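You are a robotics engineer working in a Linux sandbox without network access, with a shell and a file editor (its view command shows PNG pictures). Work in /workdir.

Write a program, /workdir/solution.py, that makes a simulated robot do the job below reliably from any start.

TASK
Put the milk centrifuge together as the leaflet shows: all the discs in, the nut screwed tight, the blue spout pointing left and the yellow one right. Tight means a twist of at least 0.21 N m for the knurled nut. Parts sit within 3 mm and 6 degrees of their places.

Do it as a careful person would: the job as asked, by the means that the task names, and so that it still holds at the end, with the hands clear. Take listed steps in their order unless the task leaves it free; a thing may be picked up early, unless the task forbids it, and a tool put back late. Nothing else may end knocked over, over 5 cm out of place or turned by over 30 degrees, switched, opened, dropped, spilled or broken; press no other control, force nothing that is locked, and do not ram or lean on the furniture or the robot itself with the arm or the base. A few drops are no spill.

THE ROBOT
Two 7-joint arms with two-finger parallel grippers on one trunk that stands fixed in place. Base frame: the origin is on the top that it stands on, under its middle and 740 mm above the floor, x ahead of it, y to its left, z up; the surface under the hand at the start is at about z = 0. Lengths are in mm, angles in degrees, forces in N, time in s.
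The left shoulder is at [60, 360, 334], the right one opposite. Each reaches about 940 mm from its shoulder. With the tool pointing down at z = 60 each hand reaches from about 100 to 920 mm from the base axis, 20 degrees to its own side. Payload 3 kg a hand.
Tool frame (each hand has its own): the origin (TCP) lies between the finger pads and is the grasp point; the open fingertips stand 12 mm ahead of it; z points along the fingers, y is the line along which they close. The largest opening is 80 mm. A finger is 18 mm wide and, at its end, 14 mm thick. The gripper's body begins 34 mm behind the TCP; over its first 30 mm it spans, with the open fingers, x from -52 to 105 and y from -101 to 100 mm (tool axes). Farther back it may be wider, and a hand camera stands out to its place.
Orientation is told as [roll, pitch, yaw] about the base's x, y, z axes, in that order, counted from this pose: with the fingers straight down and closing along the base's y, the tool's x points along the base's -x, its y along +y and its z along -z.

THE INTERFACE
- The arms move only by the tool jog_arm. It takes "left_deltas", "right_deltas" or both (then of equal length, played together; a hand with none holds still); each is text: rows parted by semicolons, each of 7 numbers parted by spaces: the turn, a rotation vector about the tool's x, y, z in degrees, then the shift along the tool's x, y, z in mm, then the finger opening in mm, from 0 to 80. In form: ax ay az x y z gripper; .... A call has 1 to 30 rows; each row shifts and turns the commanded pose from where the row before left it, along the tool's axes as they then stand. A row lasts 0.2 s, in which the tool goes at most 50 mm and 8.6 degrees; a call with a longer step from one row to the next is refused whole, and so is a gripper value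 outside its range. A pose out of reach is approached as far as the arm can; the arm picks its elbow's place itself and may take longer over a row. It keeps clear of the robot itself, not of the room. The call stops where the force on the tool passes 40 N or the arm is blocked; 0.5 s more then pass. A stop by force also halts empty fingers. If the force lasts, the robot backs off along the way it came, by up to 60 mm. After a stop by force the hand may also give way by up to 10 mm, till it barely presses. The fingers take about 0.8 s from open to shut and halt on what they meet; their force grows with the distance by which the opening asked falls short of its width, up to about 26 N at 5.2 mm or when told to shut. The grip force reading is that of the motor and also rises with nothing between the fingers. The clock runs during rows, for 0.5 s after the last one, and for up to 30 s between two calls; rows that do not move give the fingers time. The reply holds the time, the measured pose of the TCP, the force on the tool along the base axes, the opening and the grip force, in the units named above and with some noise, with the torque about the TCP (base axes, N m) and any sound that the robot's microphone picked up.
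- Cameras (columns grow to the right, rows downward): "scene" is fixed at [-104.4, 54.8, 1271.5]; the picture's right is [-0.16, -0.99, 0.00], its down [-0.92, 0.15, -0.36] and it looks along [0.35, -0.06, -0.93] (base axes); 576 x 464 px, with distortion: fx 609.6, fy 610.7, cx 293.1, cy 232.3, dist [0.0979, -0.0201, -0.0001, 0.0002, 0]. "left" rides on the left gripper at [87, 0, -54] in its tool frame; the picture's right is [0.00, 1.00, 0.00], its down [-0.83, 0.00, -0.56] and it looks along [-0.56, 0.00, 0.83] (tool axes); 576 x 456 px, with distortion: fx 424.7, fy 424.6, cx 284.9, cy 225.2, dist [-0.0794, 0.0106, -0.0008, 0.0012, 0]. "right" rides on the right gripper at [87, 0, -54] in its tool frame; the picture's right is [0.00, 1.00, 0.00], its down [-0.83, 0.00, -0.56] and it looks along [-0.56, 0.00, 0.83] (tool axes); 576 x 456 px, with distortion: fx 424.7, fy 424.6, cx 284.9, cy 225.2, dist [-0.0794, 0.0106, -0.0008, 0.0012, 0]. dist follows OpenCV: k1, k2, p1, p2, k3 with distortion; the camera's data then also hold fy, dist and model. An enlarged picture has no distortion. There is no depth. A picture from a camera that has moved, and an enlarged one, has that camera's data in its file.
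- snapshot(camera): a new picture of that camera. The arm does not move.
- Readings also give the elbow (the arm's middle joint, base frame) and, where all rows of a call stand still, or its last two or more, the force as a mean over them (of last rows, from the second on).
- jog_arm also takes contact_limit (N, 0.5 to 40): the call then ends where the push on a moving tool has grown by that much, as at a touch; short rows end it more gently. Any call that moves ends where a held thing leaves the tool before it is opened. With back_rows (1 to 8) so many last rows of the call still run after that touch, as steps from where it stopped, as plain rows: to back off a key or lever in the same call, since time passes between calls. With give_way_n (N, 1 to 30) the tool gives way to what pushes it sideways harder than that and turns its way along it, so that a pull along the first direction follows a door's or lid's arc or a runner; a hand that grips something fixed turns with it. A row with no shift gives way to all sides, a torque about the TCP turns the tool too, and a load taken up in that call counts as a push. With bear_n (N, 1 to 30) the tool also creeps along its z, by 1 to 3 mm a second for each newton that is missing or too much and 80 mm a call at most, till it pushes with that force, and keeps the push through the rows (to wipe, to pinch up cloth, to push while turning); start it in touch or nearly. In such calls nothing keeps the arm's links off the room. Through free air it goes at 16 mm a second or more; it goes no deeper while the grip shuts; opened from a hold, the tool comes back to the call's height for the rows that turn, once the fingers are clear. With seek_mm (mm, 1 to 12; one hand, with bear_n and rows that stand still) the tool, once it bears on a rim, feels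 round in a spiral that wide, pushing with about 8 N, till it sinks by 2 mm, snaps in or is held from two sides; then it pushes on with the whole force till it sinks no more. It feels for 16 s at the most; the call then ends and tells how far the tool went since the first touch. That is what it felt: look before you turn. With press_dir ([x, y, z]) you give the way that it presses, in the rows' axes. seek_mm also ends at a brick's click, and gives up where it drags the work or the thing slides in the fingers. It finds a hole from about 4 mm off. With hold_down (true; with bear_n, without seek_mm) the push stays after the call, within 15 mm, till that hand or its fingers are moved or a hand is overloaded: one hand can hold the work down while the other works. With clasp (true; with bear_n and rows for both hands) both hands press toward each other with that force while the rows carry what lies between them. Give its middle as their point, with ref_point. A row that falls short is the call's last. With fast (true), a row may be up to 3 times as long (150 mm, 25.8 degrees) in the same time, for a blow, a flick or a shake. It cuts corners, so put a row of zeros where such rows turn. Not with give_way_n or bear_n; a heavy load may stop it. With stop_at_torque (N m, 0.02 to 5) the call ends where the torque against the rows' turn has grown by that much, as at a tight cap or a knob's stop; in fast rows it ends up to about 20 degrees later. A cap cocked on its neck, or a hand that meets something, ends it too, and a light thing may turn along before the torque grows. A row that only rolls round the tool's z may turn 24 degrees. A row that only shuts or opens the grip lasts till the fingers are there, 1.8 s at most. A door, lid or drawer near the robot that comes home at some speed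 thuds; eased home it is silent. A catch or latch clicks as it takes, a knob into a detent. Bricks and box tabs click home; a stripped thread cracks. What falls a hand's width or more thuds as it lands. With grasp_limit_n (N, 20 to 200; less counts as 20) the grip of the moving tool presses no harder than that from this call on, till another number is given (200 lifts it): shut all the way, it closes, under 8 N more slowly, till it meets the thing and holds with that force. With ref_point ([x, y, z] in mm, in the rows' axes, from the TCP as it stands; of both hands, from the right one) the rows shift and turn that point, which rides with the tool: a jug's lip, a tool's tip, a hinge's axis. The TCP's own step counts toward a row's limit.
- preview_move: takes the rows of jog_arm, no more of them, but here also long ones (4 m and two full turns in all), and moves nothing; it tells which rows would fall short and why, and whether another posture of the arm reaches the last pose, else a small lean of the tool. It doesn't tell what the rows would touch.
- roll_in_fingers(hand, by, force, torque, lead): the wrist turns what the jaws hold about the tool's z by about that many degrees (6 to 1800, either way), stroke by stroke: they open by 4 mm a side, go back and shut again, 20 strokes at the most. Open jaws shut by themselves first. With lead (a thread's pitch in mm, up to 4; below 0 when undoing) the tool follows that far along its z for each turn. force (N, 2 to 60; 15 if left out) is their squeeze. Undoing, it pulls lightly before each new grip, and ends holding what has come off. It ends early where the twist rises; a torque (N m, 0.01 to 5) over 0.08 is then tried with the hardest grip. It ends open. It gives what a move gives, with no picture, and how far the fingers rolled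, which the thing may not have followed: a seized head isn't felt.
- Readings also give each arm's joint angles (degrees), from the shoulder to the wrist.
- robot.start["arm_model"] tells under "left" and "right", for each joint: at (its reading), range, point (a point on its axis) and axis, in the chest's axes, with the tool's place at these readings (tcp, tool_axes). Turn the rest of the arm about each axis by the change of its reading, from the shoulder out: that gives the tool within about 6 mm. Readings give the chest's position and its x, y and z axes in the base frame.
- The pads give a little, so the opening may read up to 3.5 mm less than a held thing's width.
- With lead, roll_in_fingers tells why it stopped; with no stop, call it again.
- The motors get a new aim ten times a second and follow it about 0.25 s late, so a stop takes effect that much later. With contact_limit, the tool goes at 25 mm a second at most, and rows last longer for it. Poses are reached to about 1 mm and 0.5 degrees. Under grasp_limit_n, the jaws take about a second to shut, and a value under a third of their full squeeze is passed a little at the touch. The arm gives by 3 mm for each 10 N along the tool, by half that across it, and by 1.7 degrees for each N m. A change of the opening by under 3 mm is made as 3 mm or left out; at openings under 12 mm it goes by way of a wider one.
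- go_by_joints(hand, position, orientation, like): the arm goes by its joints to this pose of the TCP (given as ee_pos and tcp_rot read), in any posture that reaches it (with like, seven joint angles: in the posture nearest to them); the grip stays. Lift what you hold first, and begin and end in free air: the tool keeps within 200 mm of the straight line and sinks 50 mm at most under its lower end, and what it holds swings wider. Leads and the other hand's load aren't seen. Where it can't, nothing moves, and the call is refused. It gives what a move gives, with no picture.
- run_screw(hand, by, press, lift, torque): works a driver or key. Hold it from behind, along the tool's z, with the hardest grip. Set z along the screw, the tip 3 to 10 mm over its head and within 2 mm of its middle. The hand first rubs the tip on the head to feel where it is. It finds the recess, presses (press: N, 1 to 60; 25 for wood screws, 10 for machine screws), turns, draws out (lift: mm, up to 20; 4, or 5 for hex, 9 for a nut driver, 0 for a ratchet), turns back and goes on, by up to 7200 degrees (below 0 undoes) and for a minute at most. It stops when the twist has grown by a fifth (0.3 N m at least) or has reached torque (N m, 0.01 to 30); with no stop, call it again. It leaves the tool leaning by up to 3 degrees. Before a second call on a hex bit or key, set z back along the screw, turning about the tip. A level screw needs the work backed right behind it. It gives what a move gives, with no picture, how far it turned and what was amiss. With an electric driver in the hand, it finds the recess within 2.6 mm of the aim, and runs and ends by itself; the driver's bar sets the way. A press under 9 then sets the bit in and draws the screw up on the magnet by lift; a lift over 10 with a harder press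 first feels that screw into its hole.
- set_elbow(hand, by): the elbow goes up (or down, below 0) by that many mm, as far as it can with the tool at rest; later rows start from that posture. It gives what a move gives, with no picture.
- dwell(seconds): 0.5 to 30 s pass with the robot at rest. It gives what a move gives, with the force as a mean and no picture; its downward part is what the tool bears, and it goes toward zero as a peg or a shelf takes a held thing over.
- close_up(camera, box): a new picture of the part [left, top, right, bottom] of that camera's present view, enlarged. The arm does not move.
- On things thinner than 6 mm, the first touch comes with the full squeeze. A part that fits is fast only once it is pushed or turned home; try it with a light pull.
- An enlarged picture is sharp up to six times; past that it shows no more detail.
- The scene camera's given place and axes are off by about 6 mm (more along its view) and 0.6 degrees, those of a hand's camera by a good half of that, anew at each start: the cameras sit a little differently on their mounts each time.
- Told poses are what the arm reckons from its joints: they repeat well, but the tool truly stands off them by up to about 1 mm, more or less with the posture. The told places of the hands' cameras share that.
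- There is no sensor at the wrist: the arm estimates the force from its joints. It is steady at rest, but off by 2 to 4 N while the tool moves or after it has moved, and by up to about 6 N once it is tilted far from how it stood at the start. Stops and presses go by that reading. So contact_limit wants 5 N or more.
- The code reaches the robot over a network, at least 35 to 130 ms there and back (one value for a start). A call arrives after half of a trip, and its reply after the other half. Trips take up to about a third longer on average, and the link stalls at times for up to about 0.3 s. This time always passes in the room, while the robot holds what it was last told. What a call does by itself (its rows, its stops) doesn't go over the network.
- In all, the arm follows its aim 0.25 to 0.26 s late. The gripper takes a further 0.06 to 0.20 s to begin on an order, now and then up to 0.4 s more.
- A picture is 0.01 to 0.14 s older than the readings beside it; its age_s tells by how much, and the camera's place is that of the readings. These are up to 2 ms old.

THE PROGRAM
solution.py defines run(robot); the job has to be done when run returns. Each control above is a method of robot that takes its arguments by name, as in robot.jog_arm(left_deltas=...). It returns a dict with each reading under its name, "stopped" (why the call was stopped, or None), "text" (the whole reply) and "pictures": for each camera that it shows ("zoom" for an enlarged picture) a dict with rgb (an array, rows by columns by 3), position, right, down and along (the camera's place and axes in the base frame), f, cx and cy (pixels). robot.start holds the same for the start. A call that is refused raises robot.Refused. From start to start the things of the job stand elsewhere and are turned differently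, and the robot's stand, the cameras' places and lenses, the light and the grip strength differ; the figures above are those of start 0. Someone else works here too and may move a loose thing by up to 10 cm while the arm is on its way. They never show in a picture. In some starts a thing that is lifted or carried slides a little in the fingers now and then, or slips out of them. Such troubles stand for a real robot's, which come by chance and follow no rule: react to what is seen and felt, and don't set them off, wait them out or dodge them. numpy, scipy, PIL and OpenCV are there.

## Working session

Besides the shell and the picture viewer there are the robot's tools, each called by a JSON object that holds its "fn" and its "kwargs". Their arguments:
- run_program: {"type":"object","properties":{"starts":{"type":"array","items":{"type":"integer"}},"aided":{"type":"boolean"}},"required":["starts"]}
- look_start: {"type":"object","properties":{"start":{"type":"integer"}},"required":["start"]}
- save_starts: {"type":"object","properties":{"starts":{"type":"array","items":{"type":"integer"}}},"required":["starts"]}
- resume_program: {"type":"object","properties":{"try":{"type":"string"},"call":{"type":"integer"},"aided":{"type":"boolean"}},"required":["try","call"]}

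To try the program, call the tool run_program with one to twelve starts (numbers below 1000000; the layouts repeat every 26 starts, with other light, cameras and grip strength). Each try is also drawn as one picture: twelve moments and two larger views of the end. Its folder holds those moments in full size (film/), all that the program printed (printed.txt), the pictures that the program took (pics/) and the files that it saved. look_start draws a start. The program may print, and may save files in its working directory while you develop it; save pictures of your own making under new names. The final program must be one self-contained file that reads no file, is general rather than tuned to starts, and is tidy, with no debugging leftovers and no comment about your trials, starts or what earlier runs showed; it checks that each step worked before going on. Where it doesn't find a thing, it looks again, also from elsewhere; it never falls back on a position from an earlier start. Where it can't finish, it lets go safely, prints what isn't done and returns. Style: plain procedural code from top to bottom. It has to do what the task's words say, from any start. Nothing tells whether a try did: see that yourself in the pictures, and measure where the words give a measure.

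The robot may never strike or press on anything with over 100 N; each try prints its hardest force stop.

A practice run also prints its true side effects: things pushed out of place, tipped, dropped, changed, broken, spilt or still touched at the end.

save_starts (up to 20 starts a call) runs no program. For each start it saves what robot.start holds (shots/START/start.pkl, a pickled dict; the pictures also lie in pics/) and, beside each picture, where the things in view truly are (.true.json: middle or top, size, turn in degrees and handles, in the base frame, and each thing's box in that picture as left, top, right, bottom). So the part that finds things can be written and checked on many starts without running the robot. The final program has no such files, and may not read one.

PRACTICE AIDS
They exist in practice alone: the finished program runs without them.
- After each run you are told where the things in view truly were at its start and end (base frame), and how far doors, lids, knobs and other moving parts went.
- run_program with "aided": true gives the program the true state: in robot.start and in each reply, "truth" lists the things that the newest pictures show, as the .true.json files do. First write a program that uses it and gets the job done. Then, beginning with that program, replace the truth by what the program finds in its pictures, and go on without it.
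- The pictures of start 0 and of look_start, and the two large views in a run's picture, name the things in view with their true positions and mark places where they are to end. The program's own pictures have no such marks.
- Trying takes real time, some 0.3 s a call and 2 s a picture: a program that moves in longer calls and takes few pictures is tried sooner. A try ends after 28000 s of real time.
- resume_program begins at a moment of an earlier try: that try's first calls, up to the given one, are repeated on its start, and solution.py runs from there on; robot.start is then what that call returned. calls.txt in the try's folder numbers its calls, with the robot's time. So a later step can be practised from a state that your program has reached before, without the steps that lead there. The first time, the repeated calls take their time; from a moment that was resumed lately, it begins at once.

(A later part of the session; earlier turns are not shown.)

```bash
cd /workdir && cat src/d_vision.py
```

```text
# ---------------------------------------------------------------- seeing

def nudge(x):
    """The small motion of six numbers: a shift and a turn."""
    return pose(x[:3], spin(x[3:6]))


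def told_pose(picture):
    axes = np.column_stack([picture['right'], picture['down'], picture['along']])
    return pose(picture['position'], Rotation.from_matrix(axes).as_matrix())


def view_of(camera, picture):
    """A picture without distortion, with its edges and with the pixels that fingers leave free."""
    lens = np.array([[picture['f'], 0, picture['cx']], [0, picture.get('fy', picture['f']), picture['cy']],
                     [0, 0, 1]], float)
    rgb = np.asarray(picture['rgb'], np.float32)
    maps = cv2.initUndistortRectifyMap(lens, np.array(picture.get('dist', np.zeros(5)), float), None, lens,
                                       rgb.shape[1::-1], cv2.CV_32FC1)
    rgb = np.maximum(cv2.remap(rgb, *maps, cv2.INTER_CUBIC, borderMode=cv2.BORDER_REPLICATE), 0)
    soft = cv2.GaussianBlur(12 * np.sqrt(rgb + 8), (0, 0), 0.8)
    dx, dy = cv2.Sobel(soft, cv2.CV_32F, 1, 0, scale=1 / 8), cv2.Sobel(soft, cv2.CV_32F, 0, 1, scale=1 / 8)
    slopes = np.dstack([(dx * dx).sum(2), (dx * dy).sum(2), (dy * dy).sum(2)])
    grain = np.sqrt(np.percentile(slopes[..., 0] + slopes[..., 2], 35))
    free = np.pad(np.ones(np.array(rgb.shape[:2]) - 6, np.uint8), 3)
    # The camera's place is taken from the tool's reading, by which the hand is also moved.
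    T = pose(now.reading[camera + '_ee_pos'], (told_pose(picture) @ np.linalg.inv(now.mounts[camera]))[:3, :3])
    view = Record(camera=camera, rgb=rgb, lens=lens, tool=T, told=T @ now.mounts[camera], slopes=slopes,
                  faint=1.5 + 1.5 * grain, free=free)
    to_camera, half = np.linalg.inv(eye_of(view)) @ T, now.reading[camera + '_width'] / 2
    for side in (-1, 1):
        finger = [(x, side * (half + y), z) for x in (-11.5, 11.5)
                  for y, z in ((-1.5, 14), (16, 14), (17, -4), (27, -20), (-1.5, -20))]
        hull = cv2.convexHull(np.round(pixels(view, apply(to_camera, finger))).astype(np.int32))
        cv2.fillConvexPoly(free, hull, 0)
    return view


def eye_of(view):
    """The pose of the camera that took a view."""
    return view.told @ now.corrections[view.camera]


def pixels(view, points):
    """Where points that are given in the camera's frame show in its picture."""
    image = points @ view.lens.T
    return image[..., :2] / np.maximum(image[..., 2:], 1)


def sample(image, places):
    places = np.clip(places, -9, 9999).astype(np.float32)
    return cv2.remap(image, places.reshape(len(places), -1, 2), None, cv2.INTER_LINEAR).reshape(
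        places.shape[:-1] + image.shape[2:])


def edge_strength(view, slopes, nx, ny):
    """How surely (0 to 1) there is an edge that runs across the direction (nx, ny)."""
    across = slopes[..., 0] * nx * nx + 2 * slopes[..., 1] * nx * ny + slopes[..., 2] * ny * ny
    strength = np.sqrt(np.maximum(4 * across - 3 * (slopes[..., 0] + slopes[..., 2]), 0))
    return strength ** 2 / (strength + view.faint) / (strength + view.faint / 2)


def edges_near(view, places, normals, offsets):
    """The strongest edges along each normal: their offsets in pixels and their strengths."""
    track = places[:, None] + offsets[:, None] * normals[:, None]
    sure = edge_strength(view, sample(view.slopes, track), normals[:, :1], normals[:, 1:])
    rise = cv2.GaussianBlur((sure / (1.001 - sure)).astype(np.float32), (5, 1), 1)
    before, here, after = rise[:, :-2], rise[:, 1:-1], rise[:, 2:]
    peak = (here > before) & (here >= after) & (sample(view.free, track[:, 1:-1]) > 0)
    where = offsets[1:-1] + 0.25 * (after - before) / np.maximum(2 * here - before - after, 1e-6)
    weight = np.where(peak, here / (1 + here), 0)
    best = np.argsort(-weight, 1)[:, :8]
    return np.take_along_axis(np.where(peak, where, 0), best, 1), np.take_along_axis(weight, best, 1)


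def seen_edges(view, part, T, covers):
    """The edge points of a part (posed in the camera's frame) that show, with their normals."""
    eye = np.linalg.inv(T)[:3, 3]
    points, directions = outline(part, eye)
    for cover, C in covers:
        to_cover = np.linalg.inv(C) @ eye_of(view)
        seen = ~hidden(cover, apply(to_cover @ T, points), to_cover[:3, 3])
        points, directions = points[seen], directions[seen]
    if len(points) == 0:
        return points, points[:, :2]
    places = pixels(view, apply(T, points))
    along = unit(pixels(view, apply(T, points + 0.1 * directions)) - places)
    seen = sample(view.free, places) > 0
    return points[seen], along[seen, ::-1] * (1, -1)


def match(views, part, placing, spread, covers=()):
    """Lays a part's edges over those of the views.

    placing(x, view) is the part's pose in the view's camera frame for the unknowns x, which lie
    about as far from zero as spread says. Covers (part, pose) may hide it. Gives x and the share
    of the edges that the pictures bear out.
    """
    spread = np.array(spread, float)
    x, support = np.zeros(len(spread)), 0.0
    for share, blurs in ((1, (2.5, 1.5)), (0.25, (1.5, 1.0, 0.7)), (0.03, (0.7, 0.6))):
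        sights = []
        for view in views:
            points, normals = seen_edges(view, part, placing(x, view), covers)
            if len(points) > 10:
                places = [pixels(view, apply(placing(x + step, view), points))
                          for step in np.vstack([0 * x, np.diag(spread) / 50])]
                slope = ((np.array(places[1:]) - places[0]) * normals).sum(-1).T * 50
                sights.append((view, places[0], normals, slope))
        if not sights:
            return x, 0.0
        slope = np.vstack([sight[3] for sight in sights])
        reach = np.ceil(min(2 * share * np.median(length(slope)), 60)) + 4
        offsets = np.arange(-reach, reach + 0.1, 0.5)
        where, weight = map(np.vstack, zip(*(edges_near(*sight[:3], offsets) for sight in sights)))
        rows = np.arange(len(slope))
        tries = share * now.dice.normal(size=(1500 if share > 0.1 else 20, len(x)))
        tries[0] = 0
        for blur in blurs:
            pulls = weight[:, None] * np.exp(-0.5 * ((offsets[:, None] - where[:, None]) / blur) ** 2)
            pull, target = pulls.max(-1), np.take_along_axis(where, pulls.argmax(-1), 1)
            pull[:, [0, -1]] = 0
            for _ in range(4):
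                bins = np.clip(2 * (tries @ slope.T + reach) + 0.5, 0, len(offsets) - 1).astype(int)
                supports = pull[rows, bins].mean(1)
                order = np.argsort(0.004 * length(tries + x / spread) ** 2 - supports)[:40]
                best, support, bins = tries[order[0]], supports[order[0]], bins[order]
                weighted = (150 / len(rows) * pull[rows, bins])[..., None] * slope
                tries = np.linalg.solve(
                    np.swapaxes(weighted, 1, 2) @ slope + np.eye(len(x)),
                    ((weighted * target[rows, bins][..., None]).sum(1) - x / spread)[..., None])[..., 0]
        x = x + best * spread
    return x, support


def locate(views, name, guess, spread, covers=(), axes=np.eye(3), pivot=np.zeros(3)):
    """A part's pose near the guess, and how well the views bear it out.

    The spread holds three shifts and three turns, along the axes and about the pivot, a point in
    the part's own frame.
    """
    free = np.flatnonzero(spread)
    frame = pose(apply(guess, pivot), axes)

    def moved(x):
        return frame @ nudge(x @ np.eye(6)[free]) @ np.linalg.inv(frame) @ guess

    x, support = match(views, PARTS[name], lambda x, view: np.linalg.inv(eye_of(view)) @ moved(x),
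                       np.array(spread)[free], covers)
    return moved(x), support
```

```bash
cd /workdir && cat src/e_survey.py src/f_motion.py src/g_task.py
```

```text
# ---------------------------------------------------------------- finding things on the table

# Colours relative to the table top, as logarithms: red to green, blue to green, brightness.
COLOURS = [('grey', 0, 0, -0.2), ('grey', 0.03, -0.05, 0.5), ('black', 0.02, 0.02, -0.85),
           ('red', 0.6, -0.22, -0.1), ('red', 1.1, -0.15, -0.3), ('gold', 0.26, -0.72, -0.2),
           ('wood', 0.25, -0.36, 0), ('blue', -0.33, 0.31, -0.1), ('green', -0.28, -0.24, -0.25)]
CELL, CHART_CORNER, CHART_SIZE = 2.0, np.array([40.0, -860.0]), (390, 860)


def table_colour(views):
    return np.median(np.vstack([view.rgb[::8, ::8].reshape(-1, 3) for view in views]), 0)


def colour_mask(view, colour):
    """Where a view has that colour; what is narrow and darker than its surroundings counts as dark."""
    if not hasattr(view, 'colours'):
        c = np.log((cv2.blur(view.rgb, (2, 2)) + 4) / (now.table[view.camera] + 4))
        c = np.dstack([c[..., 0] - c[..., 1], c[..., 2] - c[..., 1], c.mean(2)])
        view.colours = np.argmin([length((c - known[1:]) * (1, 1, 0.35)) for known in COLOURS], 0)
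        around = cv2.morphologyEx(c[..., 2], cv2.MORPH_CLOSE, np.ones((35, 35)))
        view.dark = ((c[..., 2] < np.minimum(around - 0.16, 0)) & (length(c[..., :2]) < 0.3)).astype(np.float32)
    if colour == 'dark':
        return view.dark
    return np.array([known[0] == colour for known in COLOURS], np.float32)[view.colours]


def edge_mask(view, direction):
    """How surely an edge of about that direction in the picture lies at or next to each pixel."""
    if not hasattr(view, 'edges'):
        view.edges = [cv2.dilate(edge_strength(view, view.slopes, -dy, dx).astype(np.float32), np.ones((3, 3)))
                      for dx, dy, _ in heading(np.arange(0, 180, 15))]
    return view.edges[round(np.degrees(np.arctan2(direction[1], direction[0])) / 15) % 12]


def chart(views, points, mask):
    """For each place on the table: the mean of mask(view, index) at the points, set out from there."""
    total = np.zeros(CHART_SIZE[::-1] + (2,), np.float32)
    for view in views:
        eye = eye_of(view)
        rays = np.array([(u, v, 1) for u in (0, view.free.shape[1]) for v in (0, view.free.shape[0])])
        rays = rays @ np.linalg.inv(view.lens).T @ eye[:3, :3].T
        cells = (eye[:2, 3] + rays[:, :2] * eye[2, 3] / np.maximum(-rays[:, 2:], 0.2) - CHART_CORNER) / CELL
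        low, high = np.clip([cells.min(0), cells.max(0)], 0, CHART_SIZE).astype(int)
        free = view.free.astype(np.float32)
        for index, point in enumerate(points if np.all(high > low) else ()):
            origin = point + [*(CHART_CORNER + CELL * low), 0] - eye[:3, 3]
            warp = view.lens @ eye[:3, :3].T @ np.column_stack([CELL * X, CELL * Y, origin])
            total[low[1]:high[1], low[0]:high[0]] += cv2.warpPerspective(
                cv2.merge([mask(view, index) * free, free]), warp, tuple(map(int, high - low)),
                flags=cv2.WARP_INVERSE_MAP | cv2.INTER_LINEAR)
    return total[..., 0] / np.maximum(total[..., 1], 0.8 * len(points))


def colour_chart(views, colour, points):
    masks = {id(view): colour_mask(view, colour) for view in views}
    return chart(views, points, lambda view, _: masks[id(view)])


def colour_share(views, part, T, points):
    """How much of the given points of a part has its colour."""
    right = seen = 0
    for view in views:
        places = pixels(view, apply(np.linalg.inv(eye_of(view)) @ T, points))
        right += (sample(colour_mask(view, part.colour), places) * sample(view.free, places)).sum()
        seen += sample(view.free, places).sum()
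    return right / max(seen, 1)


def rests(name):
    """The poses in which a part may be met on the table, but for its place."""
    if name == 'tap':
        return [pose(0 * Z, turn(2, yaw)) @ T for T, yaws in ((np.eye(4), 180), (LYING, 360))
                for yaw in range(0, yaws, 12)]
    return [pose(height * Z) for height in ((0, ON_PEG) if 'disc' in name else (0,))]


def proposals(views, name):
    """Poses at which the views show something like that part, best first."""
    part, found = PARTS[name], []
    for T in rests(name):
        points, directions = outline(part, apply(np.linalg.inv(T), (0.1, 0, 450)))
        points, directions = apply(T, points), directions @ T[:3, :3].T
        chosen = np.flatnonzero(np.abs(directions[:, 2]) < 0.2)
        if 'spout' in name:
            chosen = chosen[length(points[chosen, :2]) < part.radius + 0.1]
        chosen = now.dice.permutation(chosen)[:45]
        score = chart(views, points[chosen],
                      lambda view, index: edge_mask(view, directions[chosen[index]] @ view.told[:3, :3]))
        score *= np.minimum(colour_chart(views, part.colour, apply(T, part.patch)) + 0.3, 1)
        tops = np.argwhere((score == cv2.dilate(score, np.ones((9, 9)))) & (score > 0.15))
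        found += [(score[j, i], pose([*(CHART_CORNER + CELL * np.array([i, j])), 0]) @ T) for j, i in tops]
    return [T for _, T in sorted(found, key=lambda item: -item[0])]


def showing(views, name, T):
    """The views that show a good share of the part."""
    part = PARTS[name]
    rim = np.vstack([part.radius * heading(np.arange(0, 360, 30)) + z * Z for z in (0, part.height)])
    return [view for view in views
            if sample(view.free, pixels(view, apply(np.linalg.inv(eye_of(view)) @ T, rim))).mean() > 0.6]


def spout_yaw(views, name, T):
    """The way that a spout points, roughly, from its colour."""
    tube = PARTS[name].bars[0]
    top = apply(tube.pose, [(x, y, tube.half[2]) for x in (-10, 0, 10, 20) for y in (-8, 0, 8)])
    yaws = np.arange(0, 360, 3)
    shares = [colour_share(views, PARTS[name], T @ pose(0 * Z, turn(2, yaw)), top) for yaw in yaws]
    return yaws[np.argmax(sum(np.roll(shares, k) for k in range(-2, 3)))]


def examine(views, name, guess):
    """A thing of that name near the guess, with a score for how well the views bear it out."""
    views = showing(views, name, guess)
    part = PARTS[name]
    if 'spout' in name and views:
        guess = guess @ pose(0 * Z, turn(2, spout_yaw(views, name, guess)))
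    spread = [2, 2, 0, 0, 0, 5 if part.bars else 0]
    if 'disc' in name and guess[2, 3] < ON_PEG - 5:
        spread[2:5] = 2.5, 7, 7
    T, support = locate(views, name, guess, spread, pivot=part.height / 2 * Z)
    share = max((colour_share([view], part, T, part.patch) for view in views), default=0)
    doubts = sum(other.name == name and apart(other.pose, T) < 15 for other in now.mistaken)
    return Record(name=name, pose=T, support=support, score=support * min(share + 0.3, 1) * 0.75 ** doubts)


def overlaps(thing, others):
    middles = [apply(each.pose, PARTS[each.name].height / 2 * Z)[:2] for each in [thing, *others]]
    return any(length(middle - middles[0]) < 0.8 * max(PARTS[thing.name].radius, PARTS[other.name].radius, 25)
               for other, middle in zip(others, middles[1:]))


def find(views, names, known):
    """As many of the named things as the views show apart from the known ones."""
    options = []
    for name in dict.fromkeys(names):
        tried = []
        for T in proposals(views, name):
            guess = Record(name=name, pose=T)
            if len(tried) < 2 * names.count(name) + 4 and not overlaps(guess, known) and could_be(guess) and all(
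                    apart(T, other) > 8 or abs(T[2, 3] - other[2, 3]) > 5 for other in tried):
                tried.append(T)
                options.append(examine(views, name, T))
    found = []
    for thing in sorted(options, key=lambda thing: -thing.score):
        wanted = names.count(thing.name) > sum(other.name == thing.name for other in found)
        if wanted and thing.score > 0.22 and not overlaps(thing, found) and could_be(thing):
            found.append(thing)
    now.options=options
    return found


def in_the_open(T):
    """Whether a place lies on the free part of the table."""
    x, y, _ = apply(np.linalg.inv(now.leaflet), T[:3, 3])
    return (x < 0 or abs(y) > 210) and x < 200 and abs(y) < 635 and apart(T, now.machine) > 65


def could_be(thing):
    """Whether there is room for a thing where it seems to be."""
    if thing.name == 'tap':
        rod = apply(thing.pose, np.arange(4, 80, 10)[:, None] * Z)
        if room_gap(rod, np.full(len(rod), 4), np.vstack([now.fixtures, ROBOT_POSTS - (0, 0, 12, 0)])) < 0:
            return False
    return in_the_open(thing.pose)


# ---------------------------------------------------------------- moving

class Setback(Exception):
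    """A step did not go as it should."""


def call(control, **arguments):
    reply = getattr(now.robot, control)(**arguments)
    now.reading.update(reply)
    note_reply(control, arguments, reply)
    return reply


def joints(hand):
    return np.array(now.reading[hand + '_joint angles'], float)


def tool(hand):
    R = Rotation.from_euler('xyz', now.reading[hand + '_tcp_rot'], degrees=True).as_matrix()
    return pose(now.reading[hand + '_ee_pos'], R @ DOWN)


def width(hand):
    return now.reading[hand + '_width']


def look(hand):
    return view_of(hand, call('snapshot', camera=hand)['pictures'][hand])


def rows_to(hand, goal, step):
    """Rows that lead the tool straight to the goal."""
    start = tool(hand)
    shift, swing = goal[:3, 3] - start[:3, 3], spin_of(start[:3, :3].T @ goal[:3, :3])
    count = int(max(length(shift) / step, length(swing) / min(step, 7))) + 1
    return [[*swing / count, *shift / count @ start[:3, :3] @ spin(swing * k / count), now.opening[hand]]
            for k in range(count)]


def as_deltas(hand, rows):
    return {hand + '_deltas': ';'.join(' '.join('%.3f' % v for v in row) for row in rows)}


def play(hand, rows, **options):
    """Runs the rows; gives why they were stopped, or None."""
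    for first in range(0, len(rows), 30):
        stopped = call('jog_arm', **as_deltas(hand, rows[first:first + 30]), **options)['stopped']
        if stopped:
            return stopped
    return None


def still(hand, count):
    return [[0, 0, 0, 0, 0, 0, now.opening[hand]]] * count


def jog(hand, goal, step=30, **options):
    return play(hand, rows_to(hand, goal, step), **options)


def reaches(hand, goal):
    """Whether the tool can go straight there."""
    return 'short' not in now.robot.preview_move(**as_deltas(hand, rows_to(hand, goal, 30)))['text']


def settle(hand, goal, within=0.6):
    """Brings the tool to the goal as exactly as the arm can."""
    for _ in range(4):
        jog(hand, goal, 20)
        if apart(tool(hand), goal) < within and abs(tool(hand)[2, 3] - goal[2, 3]) < 1.5:
            return
    if length(tool(hand)[:3, 3] - goal[:3, 3]) > 2.5:
        raise Setback('the %s hand does not get where it should' % hand)


def lower(hand, goal, gently):
    """Lowers the tool to the goal or until it touches, for the last few mm gently."""
    for _ in range(3):
        height = tool(hand)[2, 3]
        stopped = height > goal[2, 3] + gently + 1 and jog(hand, raised(goal, gently), 3, contact_limit=9)
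        stopped = stopped or jog(hand, goal, 1, contact_limit=6)
        note('   lower', (stopped or '')[:60], tool(hand)[2, 3] - goal[2, 3])
        if not stopped or tool(hand)[2, 3] < goal[2, 3] + gently + 1 or tool(hand)[2, 3] > height - 1:
            return


def set_fingers(hand, opening):
    now.opening[hand] = opening
    play(hand, still(hand, 3))


def posts_of(thing):
    """Upright posts (x, y, radius, top) that cover a thing."""
    part = PARTS[thing.name]
    corners = np.vstack([part.profile, (part.profile + np.roll(part.profile, 1, 0)) / 2])
    posts = [(0, 0, r, z) for r, z in corners
             if not np.any((corners[:, 0] >= r) & (corners[:, 1] >= z) & (corners.sum(1) > r + z))]
    posts += [(piece.pose[0, 3] + k * piece.half[0], 0, 1.3 * piece.half[1], piece.corners[:, 2].max())
              for piece in part.bars for k in (-0.8, -0.4, 0, 0.4, 0.8)]
    posts = np.array(posts, float)
    tops = apply(thing.pose, posts[:, [0, 1, 3]])
    return np.column_stack([tops[:, :2], posts[:, 2], tops[:, 2] + posts[:, 2] * length(thing.pose[:2, 2])])


def obstacles(without=()):
    things = [thing for thing in now.loose + now.stack if not any(thing is other for other in without)]
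    return np.vstack([now.fixtures] + [posts_of(thing) for thing in things])


def load_balls(name, grip):
    """Balls in the tool's frame round a part that is held with that pose."""
    part = PARTS[name]
    rims = [max(part.radius - 8, 0) * heading(np.arange(0, 360, 36)) + z * Z for z in (10, part.height - 6)]
    points = apply(grip, np.vstack(rims + [piece.corners for piece in part.bars]))
    return np.column_stack([points, np.full(len(points), 12)])


def riding(hand):
    """Balls round the fingers and what they hold."""
    if now.held and now.held.hand == hand:
        return np.vstack([finger_balls(width(hand)), load_balls(now.held.name, now.held.grip)])
    return finger_balls(width(hand))


def best_posture(hand, poses, posts, berth=0):
    """The easiest posture for the first pose from which the arm goes on to the others.

    Gives its ease and the joint angles; the other arm is taken to be at rest.
    """
    q = postures(hand, poses[0])
    ease = -0.06 * np.abs(q[:, [0, 2, 4]]).sum(1) - 0.01 * np.abs(q - joints(hand)).sum(1)
    worst, here = np.full(len(q), 99.0), q
    for T in poses:
        options = postures(hand, T)
        if len(options) == 0 or len(q) == 0:
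            return -np.inf, None
        steps = length(here[:, None] - options)
        here = options[steps.argmin(1)]
        gap = gaps(hand, here, np.zeros((0, 4)), posts, RESTING)
        room = np.maximum(3 * (gap[:, 1] - berth) + 3, 2 + (gap[:, 1] - berth) / 3)
        worst = np.minimum.reduce([worst, slack(here), gap[:, 0] - 2.5, room, 3 * gap[:, 2], 70 - steps.min(1)])
    ease = np.where(worst > 1, ease + 20 * np.log(np.clip(worst, 1, 20)), -np.inf)
    return ease.max(), q[ease.argmax()]


def swing(hand, q, splits=2):
    """One move by the joints; where the robot finds no way it is tried in halves."""
    T = tool_at(hand, q)
    angles = Rotation.from_matrix(T[:3, :3] @ DOWN).as_euler('xyz', degrees=True)
    try:
        reply = call('go_by_joints', hand=hand, position=T[:3, 3].tolist(), orientation=angles.tolist(),
                     like=q.tolist())
    except now.robot.Refused:
        note('refused', hand, joints(hand), q)
        if splits == 0:
            note(now.robot.preview_move(**as_deltas(hand, rows_to(hand, T, 30)))['text'])
            return np.abs(joints(hand) - q).max() < 25 and reaches(hand, T) and not jog(hand, T, 20)
        return swing(hand, (joints(hand) + q) / 2, splits - 1) and swing(hand, q, splits - 1)
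    if reply['stopped']:
        raise Setback('the %s arm was stopped on its way: %s' % (hand, reply['stopped']))
    return True


def travel(hand, q):
    """Takes the arm to that posture, clear of everything, with the other one out of the way."""
    if q is not RESTING:
        rest(OTHER[hand])
    for _ in range(3):
        route = way(hand, q, riding(hand), obstacles())
        if route and all(swing(hand, piece) for goal in route for piece in pieces(hand, joints(hand), goal)):
            return
    raise Setback('the %s arm finds no way' % hand)


def rest(hand):
    if np.abs(joints(hand) - RESTING).max() > 12:
        travel(hand, RESTING)


# ---------------------------------------------------------------- getting to know the place

def look_down(hand, place, height):
    """A view from straight above the place, or None if the hand cannot get there."""
    options = []
    for yaw in range(-180, 180, 30):
        R = pointing(yaw, 34)
        ease, q = best_posture(hand, [pose([*place, height] - R @ now.mounts[hand][:3, 3], R)], obstacles(), 25)
        options.append((ease - 0.15 * abs(yaw), q))
    for ease, q in sorted(options, key=lambda option: -option[0])[:2]:
        if ease > -20:
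            with suppress(Setback):
                travel(hand, q)
                return look(hand)
    return None


def find_machine():
    for hand, y in (('left', 0), ('right', -100), ('left', 200), ('right', -300)):
        view = look_down(hand, (320, y), 520)
        if view is not None:
            now.table[hand] = table_colour([view])
            for T in proposals([view], 'machine')[:3]:
                T, support = locate([view], 'machine', T, (3, 3, 4, 0, 0, 0))
                if support > 0.2 and colour_share([view], PARTS['machine'], T, PARTS['machine'].patch) > 0.5:
                    return raised(T, -T[2, 3])
    raise Setback('the machine is not to be seen')


def calibrate(hand):
    """Finds how the hand's camera sits, from views of the machine with the hand turned about."""
    facing = np.degrees(np.arctan2(*(now.machine[:3, 3] - MIRROR[hand] @ SHOULDER)[1::-1]))
    views = []
    for choices in ([(330, 0, 20), (300, 0, 25), (300, 30, 20), (300, -30, 20)],
                    [(235, yaw, 0) for yaw in (-105, -90, -70, -50)],
                    [(235, 0, 0)],
                    [(235, yaw, 0) for yaw in (105, 90, 70, 50)]):
        for height, yaw, pitch in choices:
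            T = pose(now.machine[:3, 3] + height * Z, pointing(facing + yaw, pitch))
            ease, q = best_posture(hand, [T], obstacles())
            if ease > 5:
                travel(hand, q)
                views.append(look(hand))
                break
    sightings = [locate([view], 'machine', now.machine, (6, 6, 4, 0, 0, 0))[0][:3, 3] for view in views]
    middle = np.mean(sightings, 0) * (1, 1, 0)
    x, support = match(views, PARTS['machine'],
                       lambda x, view: np.linalg.inv(view.told @ nudge(x)) @ pose(middle + [x[6], x[7], 0]),
                       (3, 3, 3, 0.3, 0.3, 0.3, 2, 2))
    note('calibrated', hand, len(views), x, support, middle[:2] + x[6:])
    if len(views) < 3 or support < 0.25:
        raise Setback('the %s camera could not be calibrated' % hand)
    now.corrections[hand] = nudge(x)
    now.machine[:2, 3] = middle[:2] + x[6:]
    return views


def machine_yaw(views):
    """The way that the machine is turned, from the bolts in its foot."""
    yaws = np.arange(-30, 30.1, 0.5)
    bright = np.zeros(len(yaws))
    for view in views:
        bolts = now.machine[:3, 3] + 62 * heading(yaws[:, None] + (45, 135, 225, 315)) + 12 * Z
        places = pixels(view, apply(np.linalg.inv(eye_of(view)), bolts))
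        red = cv2.GaussianBlur(view.rgb[..., 0] * view.free, (0, 0), 2)
        bright += sample(red, places).sum(1)
    return yaws[bright.argmax()]


def box(T, low, high):
    """The six planes (normal, distance) round a box."""
    normals = np.vstack([T[:3, :3].T, -T[:3, :3].T])
    return np.column_stack([normals, np.concatenate([high, -np.array(low)]) + normals @ T[:3, 3]])


def wooden_things(views):
    """The solids and posts of the peg board and of the block."""
    wood = (colour_chart(views, 'wood', np.array([10 * Z])) > 0.5).astype(np.uint8)
    wood = cv2.morphologyEx(wood, cv2.MORPH_OPEN, np.ones((3, 3)))
    solids, posts = [], []
    for contour in cv2.findContours(wood, cv2.RETR_EXTERNAL, cv2.CHAIN_APPROX_NONE)[0]:
        middle, size, yaw = cv2.minAreaRect(contour)
        T, half = pose([*(CHART_CORNER + CELL * np.array(middle)), 0], turn(2, yaw)), CELL * np.array(size) / 2
        if half.min() > 18 and in_the_open(T):
            note('wood', T[:2, 3], 2 * half, yaw)
            solids.append(box(T, [*-half, -50], [*half, 10]))
            counts = np.maximum(np.round(half / 41), 1)
            posts += [(*apply(T, (x, y, 0))[:2], 17, 36) for x in 82 * (np.arange(counts[0]) - counts[0] / 2 + 0.5)
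                      for y in 82 * (np.arange(counts[1]) - counts[1] / 2 + 0.5)]
    return solids, posts


def survey():
    """Calibrates the cameras, and finds the machine, the parts and all that is in the way."""
    walls = [np.array([[-1.0, 0, 0, -835]]), np.array([[0.0, 1, 0, -600]])]
    now.solids = walls + [box(np.eye(4), (560, -600, 0), (860, 600, 290))]
    now.fixtures = np.array([(310, y, 90, 170) for y in (-200, -100, 0, 100)], float)
    for hand in HANDS:
        jog(hand, raised(tool(hand), np.clip(450 - tool(hand)[2, 3], 0, 150)))
    now.machine = find_machine()
    x, y, _ = now.machine[:3, 3]
    walls[1][0, 3] = y - 700
    now.fixtures = np.array([(x, y, 70, 85), (x, y, 10, 160)])
    views, near_views = [], []
    for hand, side in zip(HANDS, (1, -1)):
        near_views += calibrate(hand)
        own = [look_down(hand, (ahead, y + side * aside), 520)
               for ahead, aside in ((290, 150), (560, 150), (560, 430), (290, 430))]
        own = [view for view in own if view is not None]
        now.table[hand] = table_colour(own or near_views[-3:])
        views += own
    now.machine[:3, :3] = turn(2, machine_yaw(near_views))
    now.leaflet, support = locate(views, 'leaflet', pose([x + 292, y - 8, 0]), (15, 15, 0, 0, 0, 1.5))
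    note('machine yaw', yaw_of(now.machine), 'leaflet', now.leaflet[:2, 3], support)
    face = PARTS['leaflet'].bars[0].pose
    tent = np.vstack([box(now.leaflet, (-3, -213, 0), (200, 213, 272)),
                      box(now.leaflet @ face, (-200, -300, -300), (200, 300, 3))[2]])
    solids, pegs = wooden_things(views)
    now.solids = walls + [tent] + solids
    body = [(0, 0, 70, 12), (0, 0, 54, 72), (-48, -18, 17, 55), (-48, 0, 17, 55), (-48, 18, 17, 55)]
    cord = [(ahead, 0, 9, top) for ahead, top in ((60, 32), (75, 30), (90, 24), (105, 14), (120, 10), (135, 10), (150, 10))]
    now.fixtures = np.array([(*apply(now.machine, (a, b, 0))[:2], r, top) for a, b, r, top in body + cord] + pegs)
    now.stack = [Record(name='machine', pose=now.machine)]
    now.loose = find(views, ORDER, [])
    note('found', [(thing.name, *thing.pose[:3, 3].round().tolist(), round(float(thing.score), 2)) for thing in now.loose])
```

```bash
cd /workdir && cat src/h_pick.py
```

```text
# ---------------------------------------------------------------- keeping track of the loose parts

def missing():
    """The names of the parts whose whereabouts are not known."""
    names = list(ORDER)
    for thing in now.stack[1:] + now.loose + ([now.held] if now.held else []):
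        names.remove(thing.name)
    return names


def forget(thing):
    now.loose = [other for other in now.loose if other is not thing]


def lose(thing, why):
    """Notes that a thing is not where it was taken to be."""
    forget(thing)
    now.mistaken.append(thing)
    now.hints = [thing.pose[:2, 3]]
    raise Setback(why)


def search(hints):
    """Looks for the missing parts, first where the hints say and then all over the table."""
    y = now.machine[1, 3]
    around = [hint + 130 * heading(angle)[:2] for hint in hints for angle in (0, 90, 180, 270)]
    all_over = [(ahead, y + aside) for aside in (-480, -240, 0, 240, 480) for ahead in (250, 520)]
    for place in [*hints, *around, *all_over]:
        if not missing():
            return
        hand = 'left' if place[1] > 0 else 'right'
        view = look_down(hand, place, 430) or look_down(OTHER[hand], place, 430)
        if view:
            found = find([view], missing(), now.loose)
            note('search', np.array(place), missing(), [(t.name, t.pose[:3, 3], round(float(t.score), 2)) for t in found])
            now.loose += found
    now.mistaken = []


def review(hand, thing):
    """Makes sure that a thing and its neighbours still are where they were; says whether they are."""
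    view = look_down(hand, thing.pose[:2, 3], 430)
    moved = []
    for other in now.loose if view else ():
        if apart(other.pose, thing.pose) < 170 + PARTS[other.name].radius and showing([view], other.name, other.pose):
            seen = examine([view], other.name, other.pose)
            note('   review', other.name, seen.support, apart(seen.pose, other.pose))
            if seen.support < 0.2 or apart(seen.pose, other.pose) > 6:
                note('moved?', other.name, other.pose[:3, 3], seen.pose[:3, 3], seen.support)
                moved.append(other)
    for other in moved:
        forget(other)
    if moved:
        search([other.pose[:2, 3] for other in moved])
    return not moved


def measure(view, thing, spread):
    """Measures a loose thing anew from close by."""
    part = PARTS[thing.name]
    swivel, lean = 3 * bool(part.bars), 1.5 * (thing.name != 'tap')
    T, support = locate([view], thing.name, thing.pose, (spread, spread, 1, lean, lean, swivel), pivot=part.height / 2 * Z)
    note('measured', thing.name, T[:3, 3], (T - thing.pose)[:3, 3], 'tilt', tilt_of(T), support)
    for height in (0, ON_PEG):
        if abs(T[2, 3] - height) < 3 and tilt_of(T) < 3.5:
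            level = pose([*T[:2, 3], height], turn(2, yaw_of(T)))
            T, support = locate([view], thing.name, level, (1, 1, 0.2, 0, 0, swivel))
            note('   level', T[:3, 3], support)
    remember(view, thing.name, T)
    if support < 0.22:
        lose(thing, 'the %s is not where it was' % thing.name)
    thing.pose = T


# ---------------------------------------------------------------- planning a grip

# The hand's pitch and its height over the grip, in the order in which they are tried.
APPROACHES = [(0, 65), (20, 65), (42, 65), (0, 25), (32, 45), (-8, 45)]


def seat_of(name):
    """Where the next part of that name belongs."""
    height = HANDLING[name].seat + 3.5 * sum(thing.name == name for thing in now.stack)
    yaw = yaw_of(now.machine) + (-90 if name == 'yellow spout' else 90)
    return pose(now.machine[:3, 3] + height * Z, turn(2, yaw))


def lying(thing):
    return tilt_of(thing.pose) > 45


def clearance(thing):
    """How far above its grip the fingers are clear of a thing."""
    tips = 15 if 'spout' in thing.name else HANDLING[thing.name].tips
    return 25 if lying(thing) else PARTS[thing.name].height + 5 - tips


def grips(thing, pitch):
    """The ways to hold a thing with the hand at that pitch.

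    Each gives the tool's pose in the thing's frame, the width between the pads, and whether the
    thing can be put into the machine with it.
    """
    name, how = thing.name, HANDLING[thing.name]
    tips = pose(-turn(1, pitch) @ (9 * np.sign(pitch), 0, -FINGER_AHEAD), pointing(0, pitch))
    if lying(thing):
        for x, z, yaws, span in ((0, 75, (90, -90), 43), (0, 55, (90, -90), 8), (0, 30, (90, -90), 8),
                                 (14, 75, (0, 180), 12), (-14, 75, (0, 180), 12)):
            for yaw in yaws:
                yield pose((x, -6, z), turn(0, -90) @ turn(2, yaw)) @ tips, span, (span, yaw) == (43, -90) and pitch > 40
        return
    final = {'ring': pitch > 40, 'nut': pitch == 0, 'float': pitch == 0, 'blue spout': False}.get(name, True)
    for side in (1, -1) if how.out else (1,):
        for yaw in range(0, 360, 90 if name == 'tap' else 15):
            T = pose(0 * Z, turn(2, yaw)) @ pose((0, side * how.out, how.tips), turn(0, -side * how.lean)) @ tips
            if 'spout' not in name or abs(wrap(yaw + side * 90)) > 35:
                yield T, 43 if name == 'tap' and yaw % 180 else how.width, final
    if 'spout' in name:
        yield pose((84 - 0.3 * pitch, 0, 27), pointing(0, pitch)), 21, pitch > 35 or name == 'yellow spout'
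        if pitch == 0:
            yield pose((84, 0, 27), pointing(180)), 21, True


def lowest(name, grip, seat):
    """The lowest height to which a held part's foot is taken; discs slide down the rest of the way."""
    if name == 'disc':
        return max(127 - np.linalg.inv(grip)[2, 3], seat[2, 3] - 2.5)
    return seat[2, 3] + {'ring': 1.5, 'nut': 6}.get(name, -2.5)


def placing(hand, name, grip):
    """The easiest way to bring a held part to its seat: the ease, the posture over it and the seat."""
    options, hover = [], max(posts_of(thing)[:, 3].max() for thing in now.stack) + 30
    for yaw in {'tap': (0, 180), 'blue spout': (0,), 'yellow spout': (0,)}.get(name, range(0, 360, 30)):
        seat = seat_of(name) @ pose(0 * Z, turn(2, yaw))
        heights = hover, lowest(name, grip, seat)
        poses = [raised(seat, height - seat[2, 3]) @ np.linalg.inv(grip) for height in heights]
        if name == 'nut':
            poses += [poses[1] @ pose(0 * Z, turn(2, roll)) for roll in np.linspace(0, STROKE, 6)[1:]]
        options.append((*best_posture(hand, poses, obstacles(now.stack)), seat))
    return max(options, key=lambda option: option[0])


def finger_room(T, opening, posts):
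    """The gap between the open fingers at T and what stands round them."""
    balls = finger_balls(opening)
    middles = apply(T, balls[:, :3])
    under = (middles[:, 2] - balls[:, 3]).min() + 3
    return min(room_gap(middles, balls[:, 3], posts), 10 * under if under < 0 else 99)


def pick_plans(thing, posts, final):
    """Ways to pick a thing up, best first; if final, only those with which it can be put in."""
    plans = []
    for pitch, hover in APPROACHES:
        hover, places = max(hover, clearance(thing) + 5), {}
        for index, (hold, span, fit) in enumerate(grips(thing, pitch)):
            T, grip, opening = thing.pose @ hold, np.linalg.inv(hold), span + HANDLING[thing.name].spare
            room = finger_room(T, opening, posts)
            for hand in HANDS if fit or not final else ():
                ease, q = best_posture(hand, [raised(T, hover), T], posts)
                kind = (hand, index if PARTS[thing.name].bars else round(grip[1, 3]))
                if ease > -np.inf and kind not in places:
                    places[kind] = placing(hand, thing.name, grip)[0] if final else 50
                if ease > -np.inf and places[kind] > -np.inf:
                    ease += 0.5 * places[kind] + 2 * min(room, 8) + 10 * min(room, 0) - 0.4 * abs(pitch)
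                    plans.append(Record(thing=thing, hand=hand, grip=grip, span=span, opening=opening, posture=q,
                                        ease=ease, room=room, pitch=pitch, hover=hover))
        if ease_of(plans) > 50:
            break
    return sorted(plans, key=lambda plan: -plan.ease)


def ease_of(plans):
    return max([plan.ease for plan in plans], default=-np.inf)


# ---------------------------------------------------------------- picking up

def in_tool(view, name, guess, spread, covers=()):
    """A held part's pose in the tool's frame, and how well the view bears it out."""
    T, support = locate([view], name, view.tool @ guess, spread, covers, view.tool[:3, :3], np.linalg.inv(guess)[:3, 3])
    return np.linalg.inv(view.tool) @ T, support


def check_grip(view, covers=()):
    """Follows how the held part has slid in the fingers since they shut on it."""
    held = now.held
    same, support = in_tool(view, held.name, held.seen, (0.1, 0.1, 0.1, 0.1, 0.1, 0), covers)
    slid, better = in_tool(view, held.name, held.seen, (2, 0.7, 3, 1.5, 4, 2 * bool(PARTS[held.name].bars)), covers)
    note('in hand', held.name, 'same', support, 'slid', better, (slid - held.seen)[:3, 3], spin_of((slid @ np.linalg.inv(held.seen))[:3, :3]), width(held.hand))
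    remember(view, held.name, view.tool @ slid)
    if max(support, better) < 0.17 or width(held.hand) < 0.4 * held.span:
        raise Setback('the %s has slipped' % held.name)
    if better > 1.15 * support + 0.02:
        held.grip, held.seen = slid @ np.linalg.inv(held.seen) @ held.grip, slid


def grasp(thing, hand, grip, span):
    """Lowers the open fingers round a thing and shuts them; says whether they hold it."""
    name, goal, opening = thing.name, thing.pose @ np.linalg.inv(grip), now.opening[hand]
    settle(hand, raised(goal, clearance(thing)))
    lower(hand, goal, 3)
    note('down', (tool(hand) - goal)[:3, 3], now.reading[hand + '_force'])
    if tool(hand)[2, 3] > goal[2, 3] + 5:
        raise Setback('the fingers do not get down to the %s' % name)
    set_fingers(hand, 0)
    note('shut', width(hand), now.reading[hand + '_grip_force'], now.reading[hand + '_force'])
    if not max(span - 5, 0.4 * span) < width(hand) < span + 2.5:
        set_fingers(hand, opening)
        return False
    view, swivel = look(hand), 1.5 * bool(PARTS[name].bars)
    T, support = locate([view], name, thing.pose, (1, 1, 0.2, 0.2, 0.2, swivel), pivot=np.linalg.inv(grip)[:3, 3])
    grip = np.linalg.inv(view.tool) @ T
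    seen, better = in_tool(view, name, grip, (1, 0.7, 1, 1, 1.5, swivel))
    now.held = Record(name=name, hand=hand, span=span, grip=grip, seen=seen, home=T)
    note('gripped', grip[:3, 3], (T - thing.pose)[:3, 3], support, 'free', (seen - grip)[:3, 3], spin_of((seen @ np.linalg.inv(grip))[:3, :3]), better)
    remember(view, name, T)
    return True


def approach(plans):
    """Brings a hand over the thing that the plans are for; gives the plan that it follows."""
    thing = plans[0].thing
    if not review(plans[0].hand, thing):
        raise Setback('something has been moved')
    for plan in plans[now.retries % 2::2][:4] or plans:
        with suppress(Setback):
            note('plan', thing.name, plan.hand, plan.posture, 'pitch', plan.pitch, 'span', plan.span, plan.ease, plan.room)
            travel(plan.hand, plan.posture)
            if reaches(plan.hand, thing.pose @ np.linalg.inv(plan.grip)):
                return plan
    raise Setback('no hand gets to the %s' % thing.name)


def pick(plans):
    plan = approach(plans)
    thing, hand = plan.thing, plan.hand
    set_fingers(hand, plan.opening)
    measure(look(hand), thing, 3)
    jog(hand, raised(thing.pose @ np.linalg.inv(plan.grip), clearance(thing)))
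    measure(look(hand), thing, 1)
    if not grasp(thing, hand, plan.grip, plan.span):
        lose(thing, 'the fingers have missed the %s' % thing.name)
    forget(thing)
    if jog(hand, raised(tool(hand), 22), 4) or jog(hand, raised(tool(hand), plan.hover - 22), 15):
        raise Setback('the %s does not come up' % thing.name)
    check_grip(look(hand))


def release():
    """Opens the fingers a little and draws the hand up."""
    hand = now.held.hand
    set_fingers(hand, min(now.held.span + 9, 80))
    now.held = None
    jog(hand, raised(tool(hand), 25), 5)
    jog(hand, raised(tool(hand), 40))


def free_places(name, home):
    """Poses at which a part would have room on the table, clear of the machine; the best first."""
    rest_pose = pose(0 * Z) if tilt_of(home) < 45 else pose(-40 * Y) @ LYING
    reach = max([PARTS[name].radius + 25] + [length(piece.corners).max() for piece in PARTS[name].bars])
    spots = np.array([(x, now.machine[1, 3] + y, 0) for x in range(240, 640, 20) for y in range(-560, 561, 20)])
    posts = np.vstack([obstacles(), ROBOT_POSTS + (0, 0, 50, 0), (*now.machine[:2, 3], 110, 300)])
    room = room_gap(spots[:, None] + 5 * Z, np.array([reach]), posts)
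    worth = np.minimum(room, 50) - 0.05 * length(spots - home[:3, 3])
    chosen = []
    for spot in spots[np.argsort(-worth)][room[np.argsort(-worth)] > 0]:
        if len(chosen) < 8 and all(length(spot - other) > 70 for other in chosen):
            chosen.append(spot)
    return [[pose(spot, turn(2, yaw)) @ rest_pose for yaw in range(0, 360, 30)] for spot in chosen]


def put_aside():
    """Sets the held part down on a free spot of the table, from where it is easily put in."""
    held, posts, options = now.held, obstacles(), []
    for poses in free_places(held.name, held.home):
        tools = [T @ np.linalg.inv(held.grip) for T in poses]
        ways = [(*best_posture(held.hand, [raised(T, 65), T], posts), T) for T in tools]
        for ease, q, T in sorted(ways, key=lambda option: -option[0])[:8 if PARTS[held.name].bars else 1]:
            if ease > 10:
                again = pick_plans(Record(name=held.name, pose=T @ held.grip), posts, True)
                options.append((min(ease + 30, ease_of(again)), q, T))
        if any(option[0] > 65 for option in options):
            break
    if not options:
        raise Setback('there is no room to put the %s down' % held.name)
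    ease, q, T = max(options, key=lambda option: option[0])
    home = T @ held.grip
    note('aside', held.name, home[:3, 3], yaw_of(home), ease)
    travel(held.hand, q)
    with suppress(Setback):
        check_grip(look(held.hand))
    T = home @ np.linalg.inv(held.grip)
    jog(held.hand, raised(T, 14))
    lower(held.hand, raised(T, -3), 7)
    if width(held.hand) < 0.4 * held.span:
        raise Setback('the %s has slipped' % held.name)
    home[:2, 3] = (tool(held.hand) @ held.grip)[:2, 3]
    now.loose.append(Record(name=held.name, pose=home))
    release()


def shift(thing):
    """Moves a thing to a better place on the table; says whether it could."""
    plans = pick_plans(thing, obstacles([thing]), False)
    if plans:
        pick(plans)
        put_aside()
    return bool(plans)


def covering(thing):
    """The loose things that lean on this one."""
    return [other for other in now.loose if other.pose[2, 3] > thing.pose[2, 3] + 1.5 and tilt_of(other.pose) > 3
            and not lying(other)
            and apart(thing.pose, other.pose) < PARTS[thing.name].radius + PARTS[other.name].radius - 1]


def make_room(name):
    """Moves aside what could hardly be reached once that part is on the machine."""
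    posts = np.vstack([obstacles(now.loose), posts_of(Record(name=name, pose=seat_of(name)))])
    for thing in list(now.loose):
        if thing.name != name and apart(thing.pose, now.machine) < 250 and any(thing is other for other in now.loose):
            later = ease_of(pick_plans(thing, posts, False))
            if later < 30 and ease_of(pick_plans(thing, obstacles([thing]), False)) > later + 20:
                note('make room', thing.name, later)
                shift(thing)


def fetch(name):
    """Picks up a part of that name, after moving away whatever hinders that."""
    for _ in range(4):
        if name in missing():
            search(now.hints)
        things = [thing for thing in now.loose if thing.name == name]
        if not things:
            raise Setback('the %s is not to be found' % name)
        things.sort(key=lambda thing: 99 * len(covering(thing)) - thing.pose[2, 3] + 9 * now.retries * now.dice.random())
        thing, plans = things[0], []
        if covering(thing) and shift(covering(thing)[0]):
            continue
        for other in things:
            if ease_of(plans) < 50 and (other is thing or not covering(other)):
                plans = max(plans, pick_plans(other, obstacles([other]), True), key=ease_of)
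        thing = plans[0].thing if plans else thing
        if ease_of(plans) < 35:
            if ease_of(pick_plans(thing, obstacles([thing]), False)) > ease_of(plans) + 35 and shift(thing):
                continue
            neighbours = sorted((other for other in now.loose if other is not thing), key=lambda other: apart(other.pose, thing.pose))
            helpful = [other for other in neighbours[:3] if apart(other.pose, thing.pose) < 200
                       and ease_of(pick_plans(thing, obstacles([thing, other]), False)) > max(ease_of(plans) + 35, 0)]
            if helpful and shift(helpful[0]):
                continue
        if plans:
            return pick(plans)
    raise Setback('no hand gets to the %s' % name)
```

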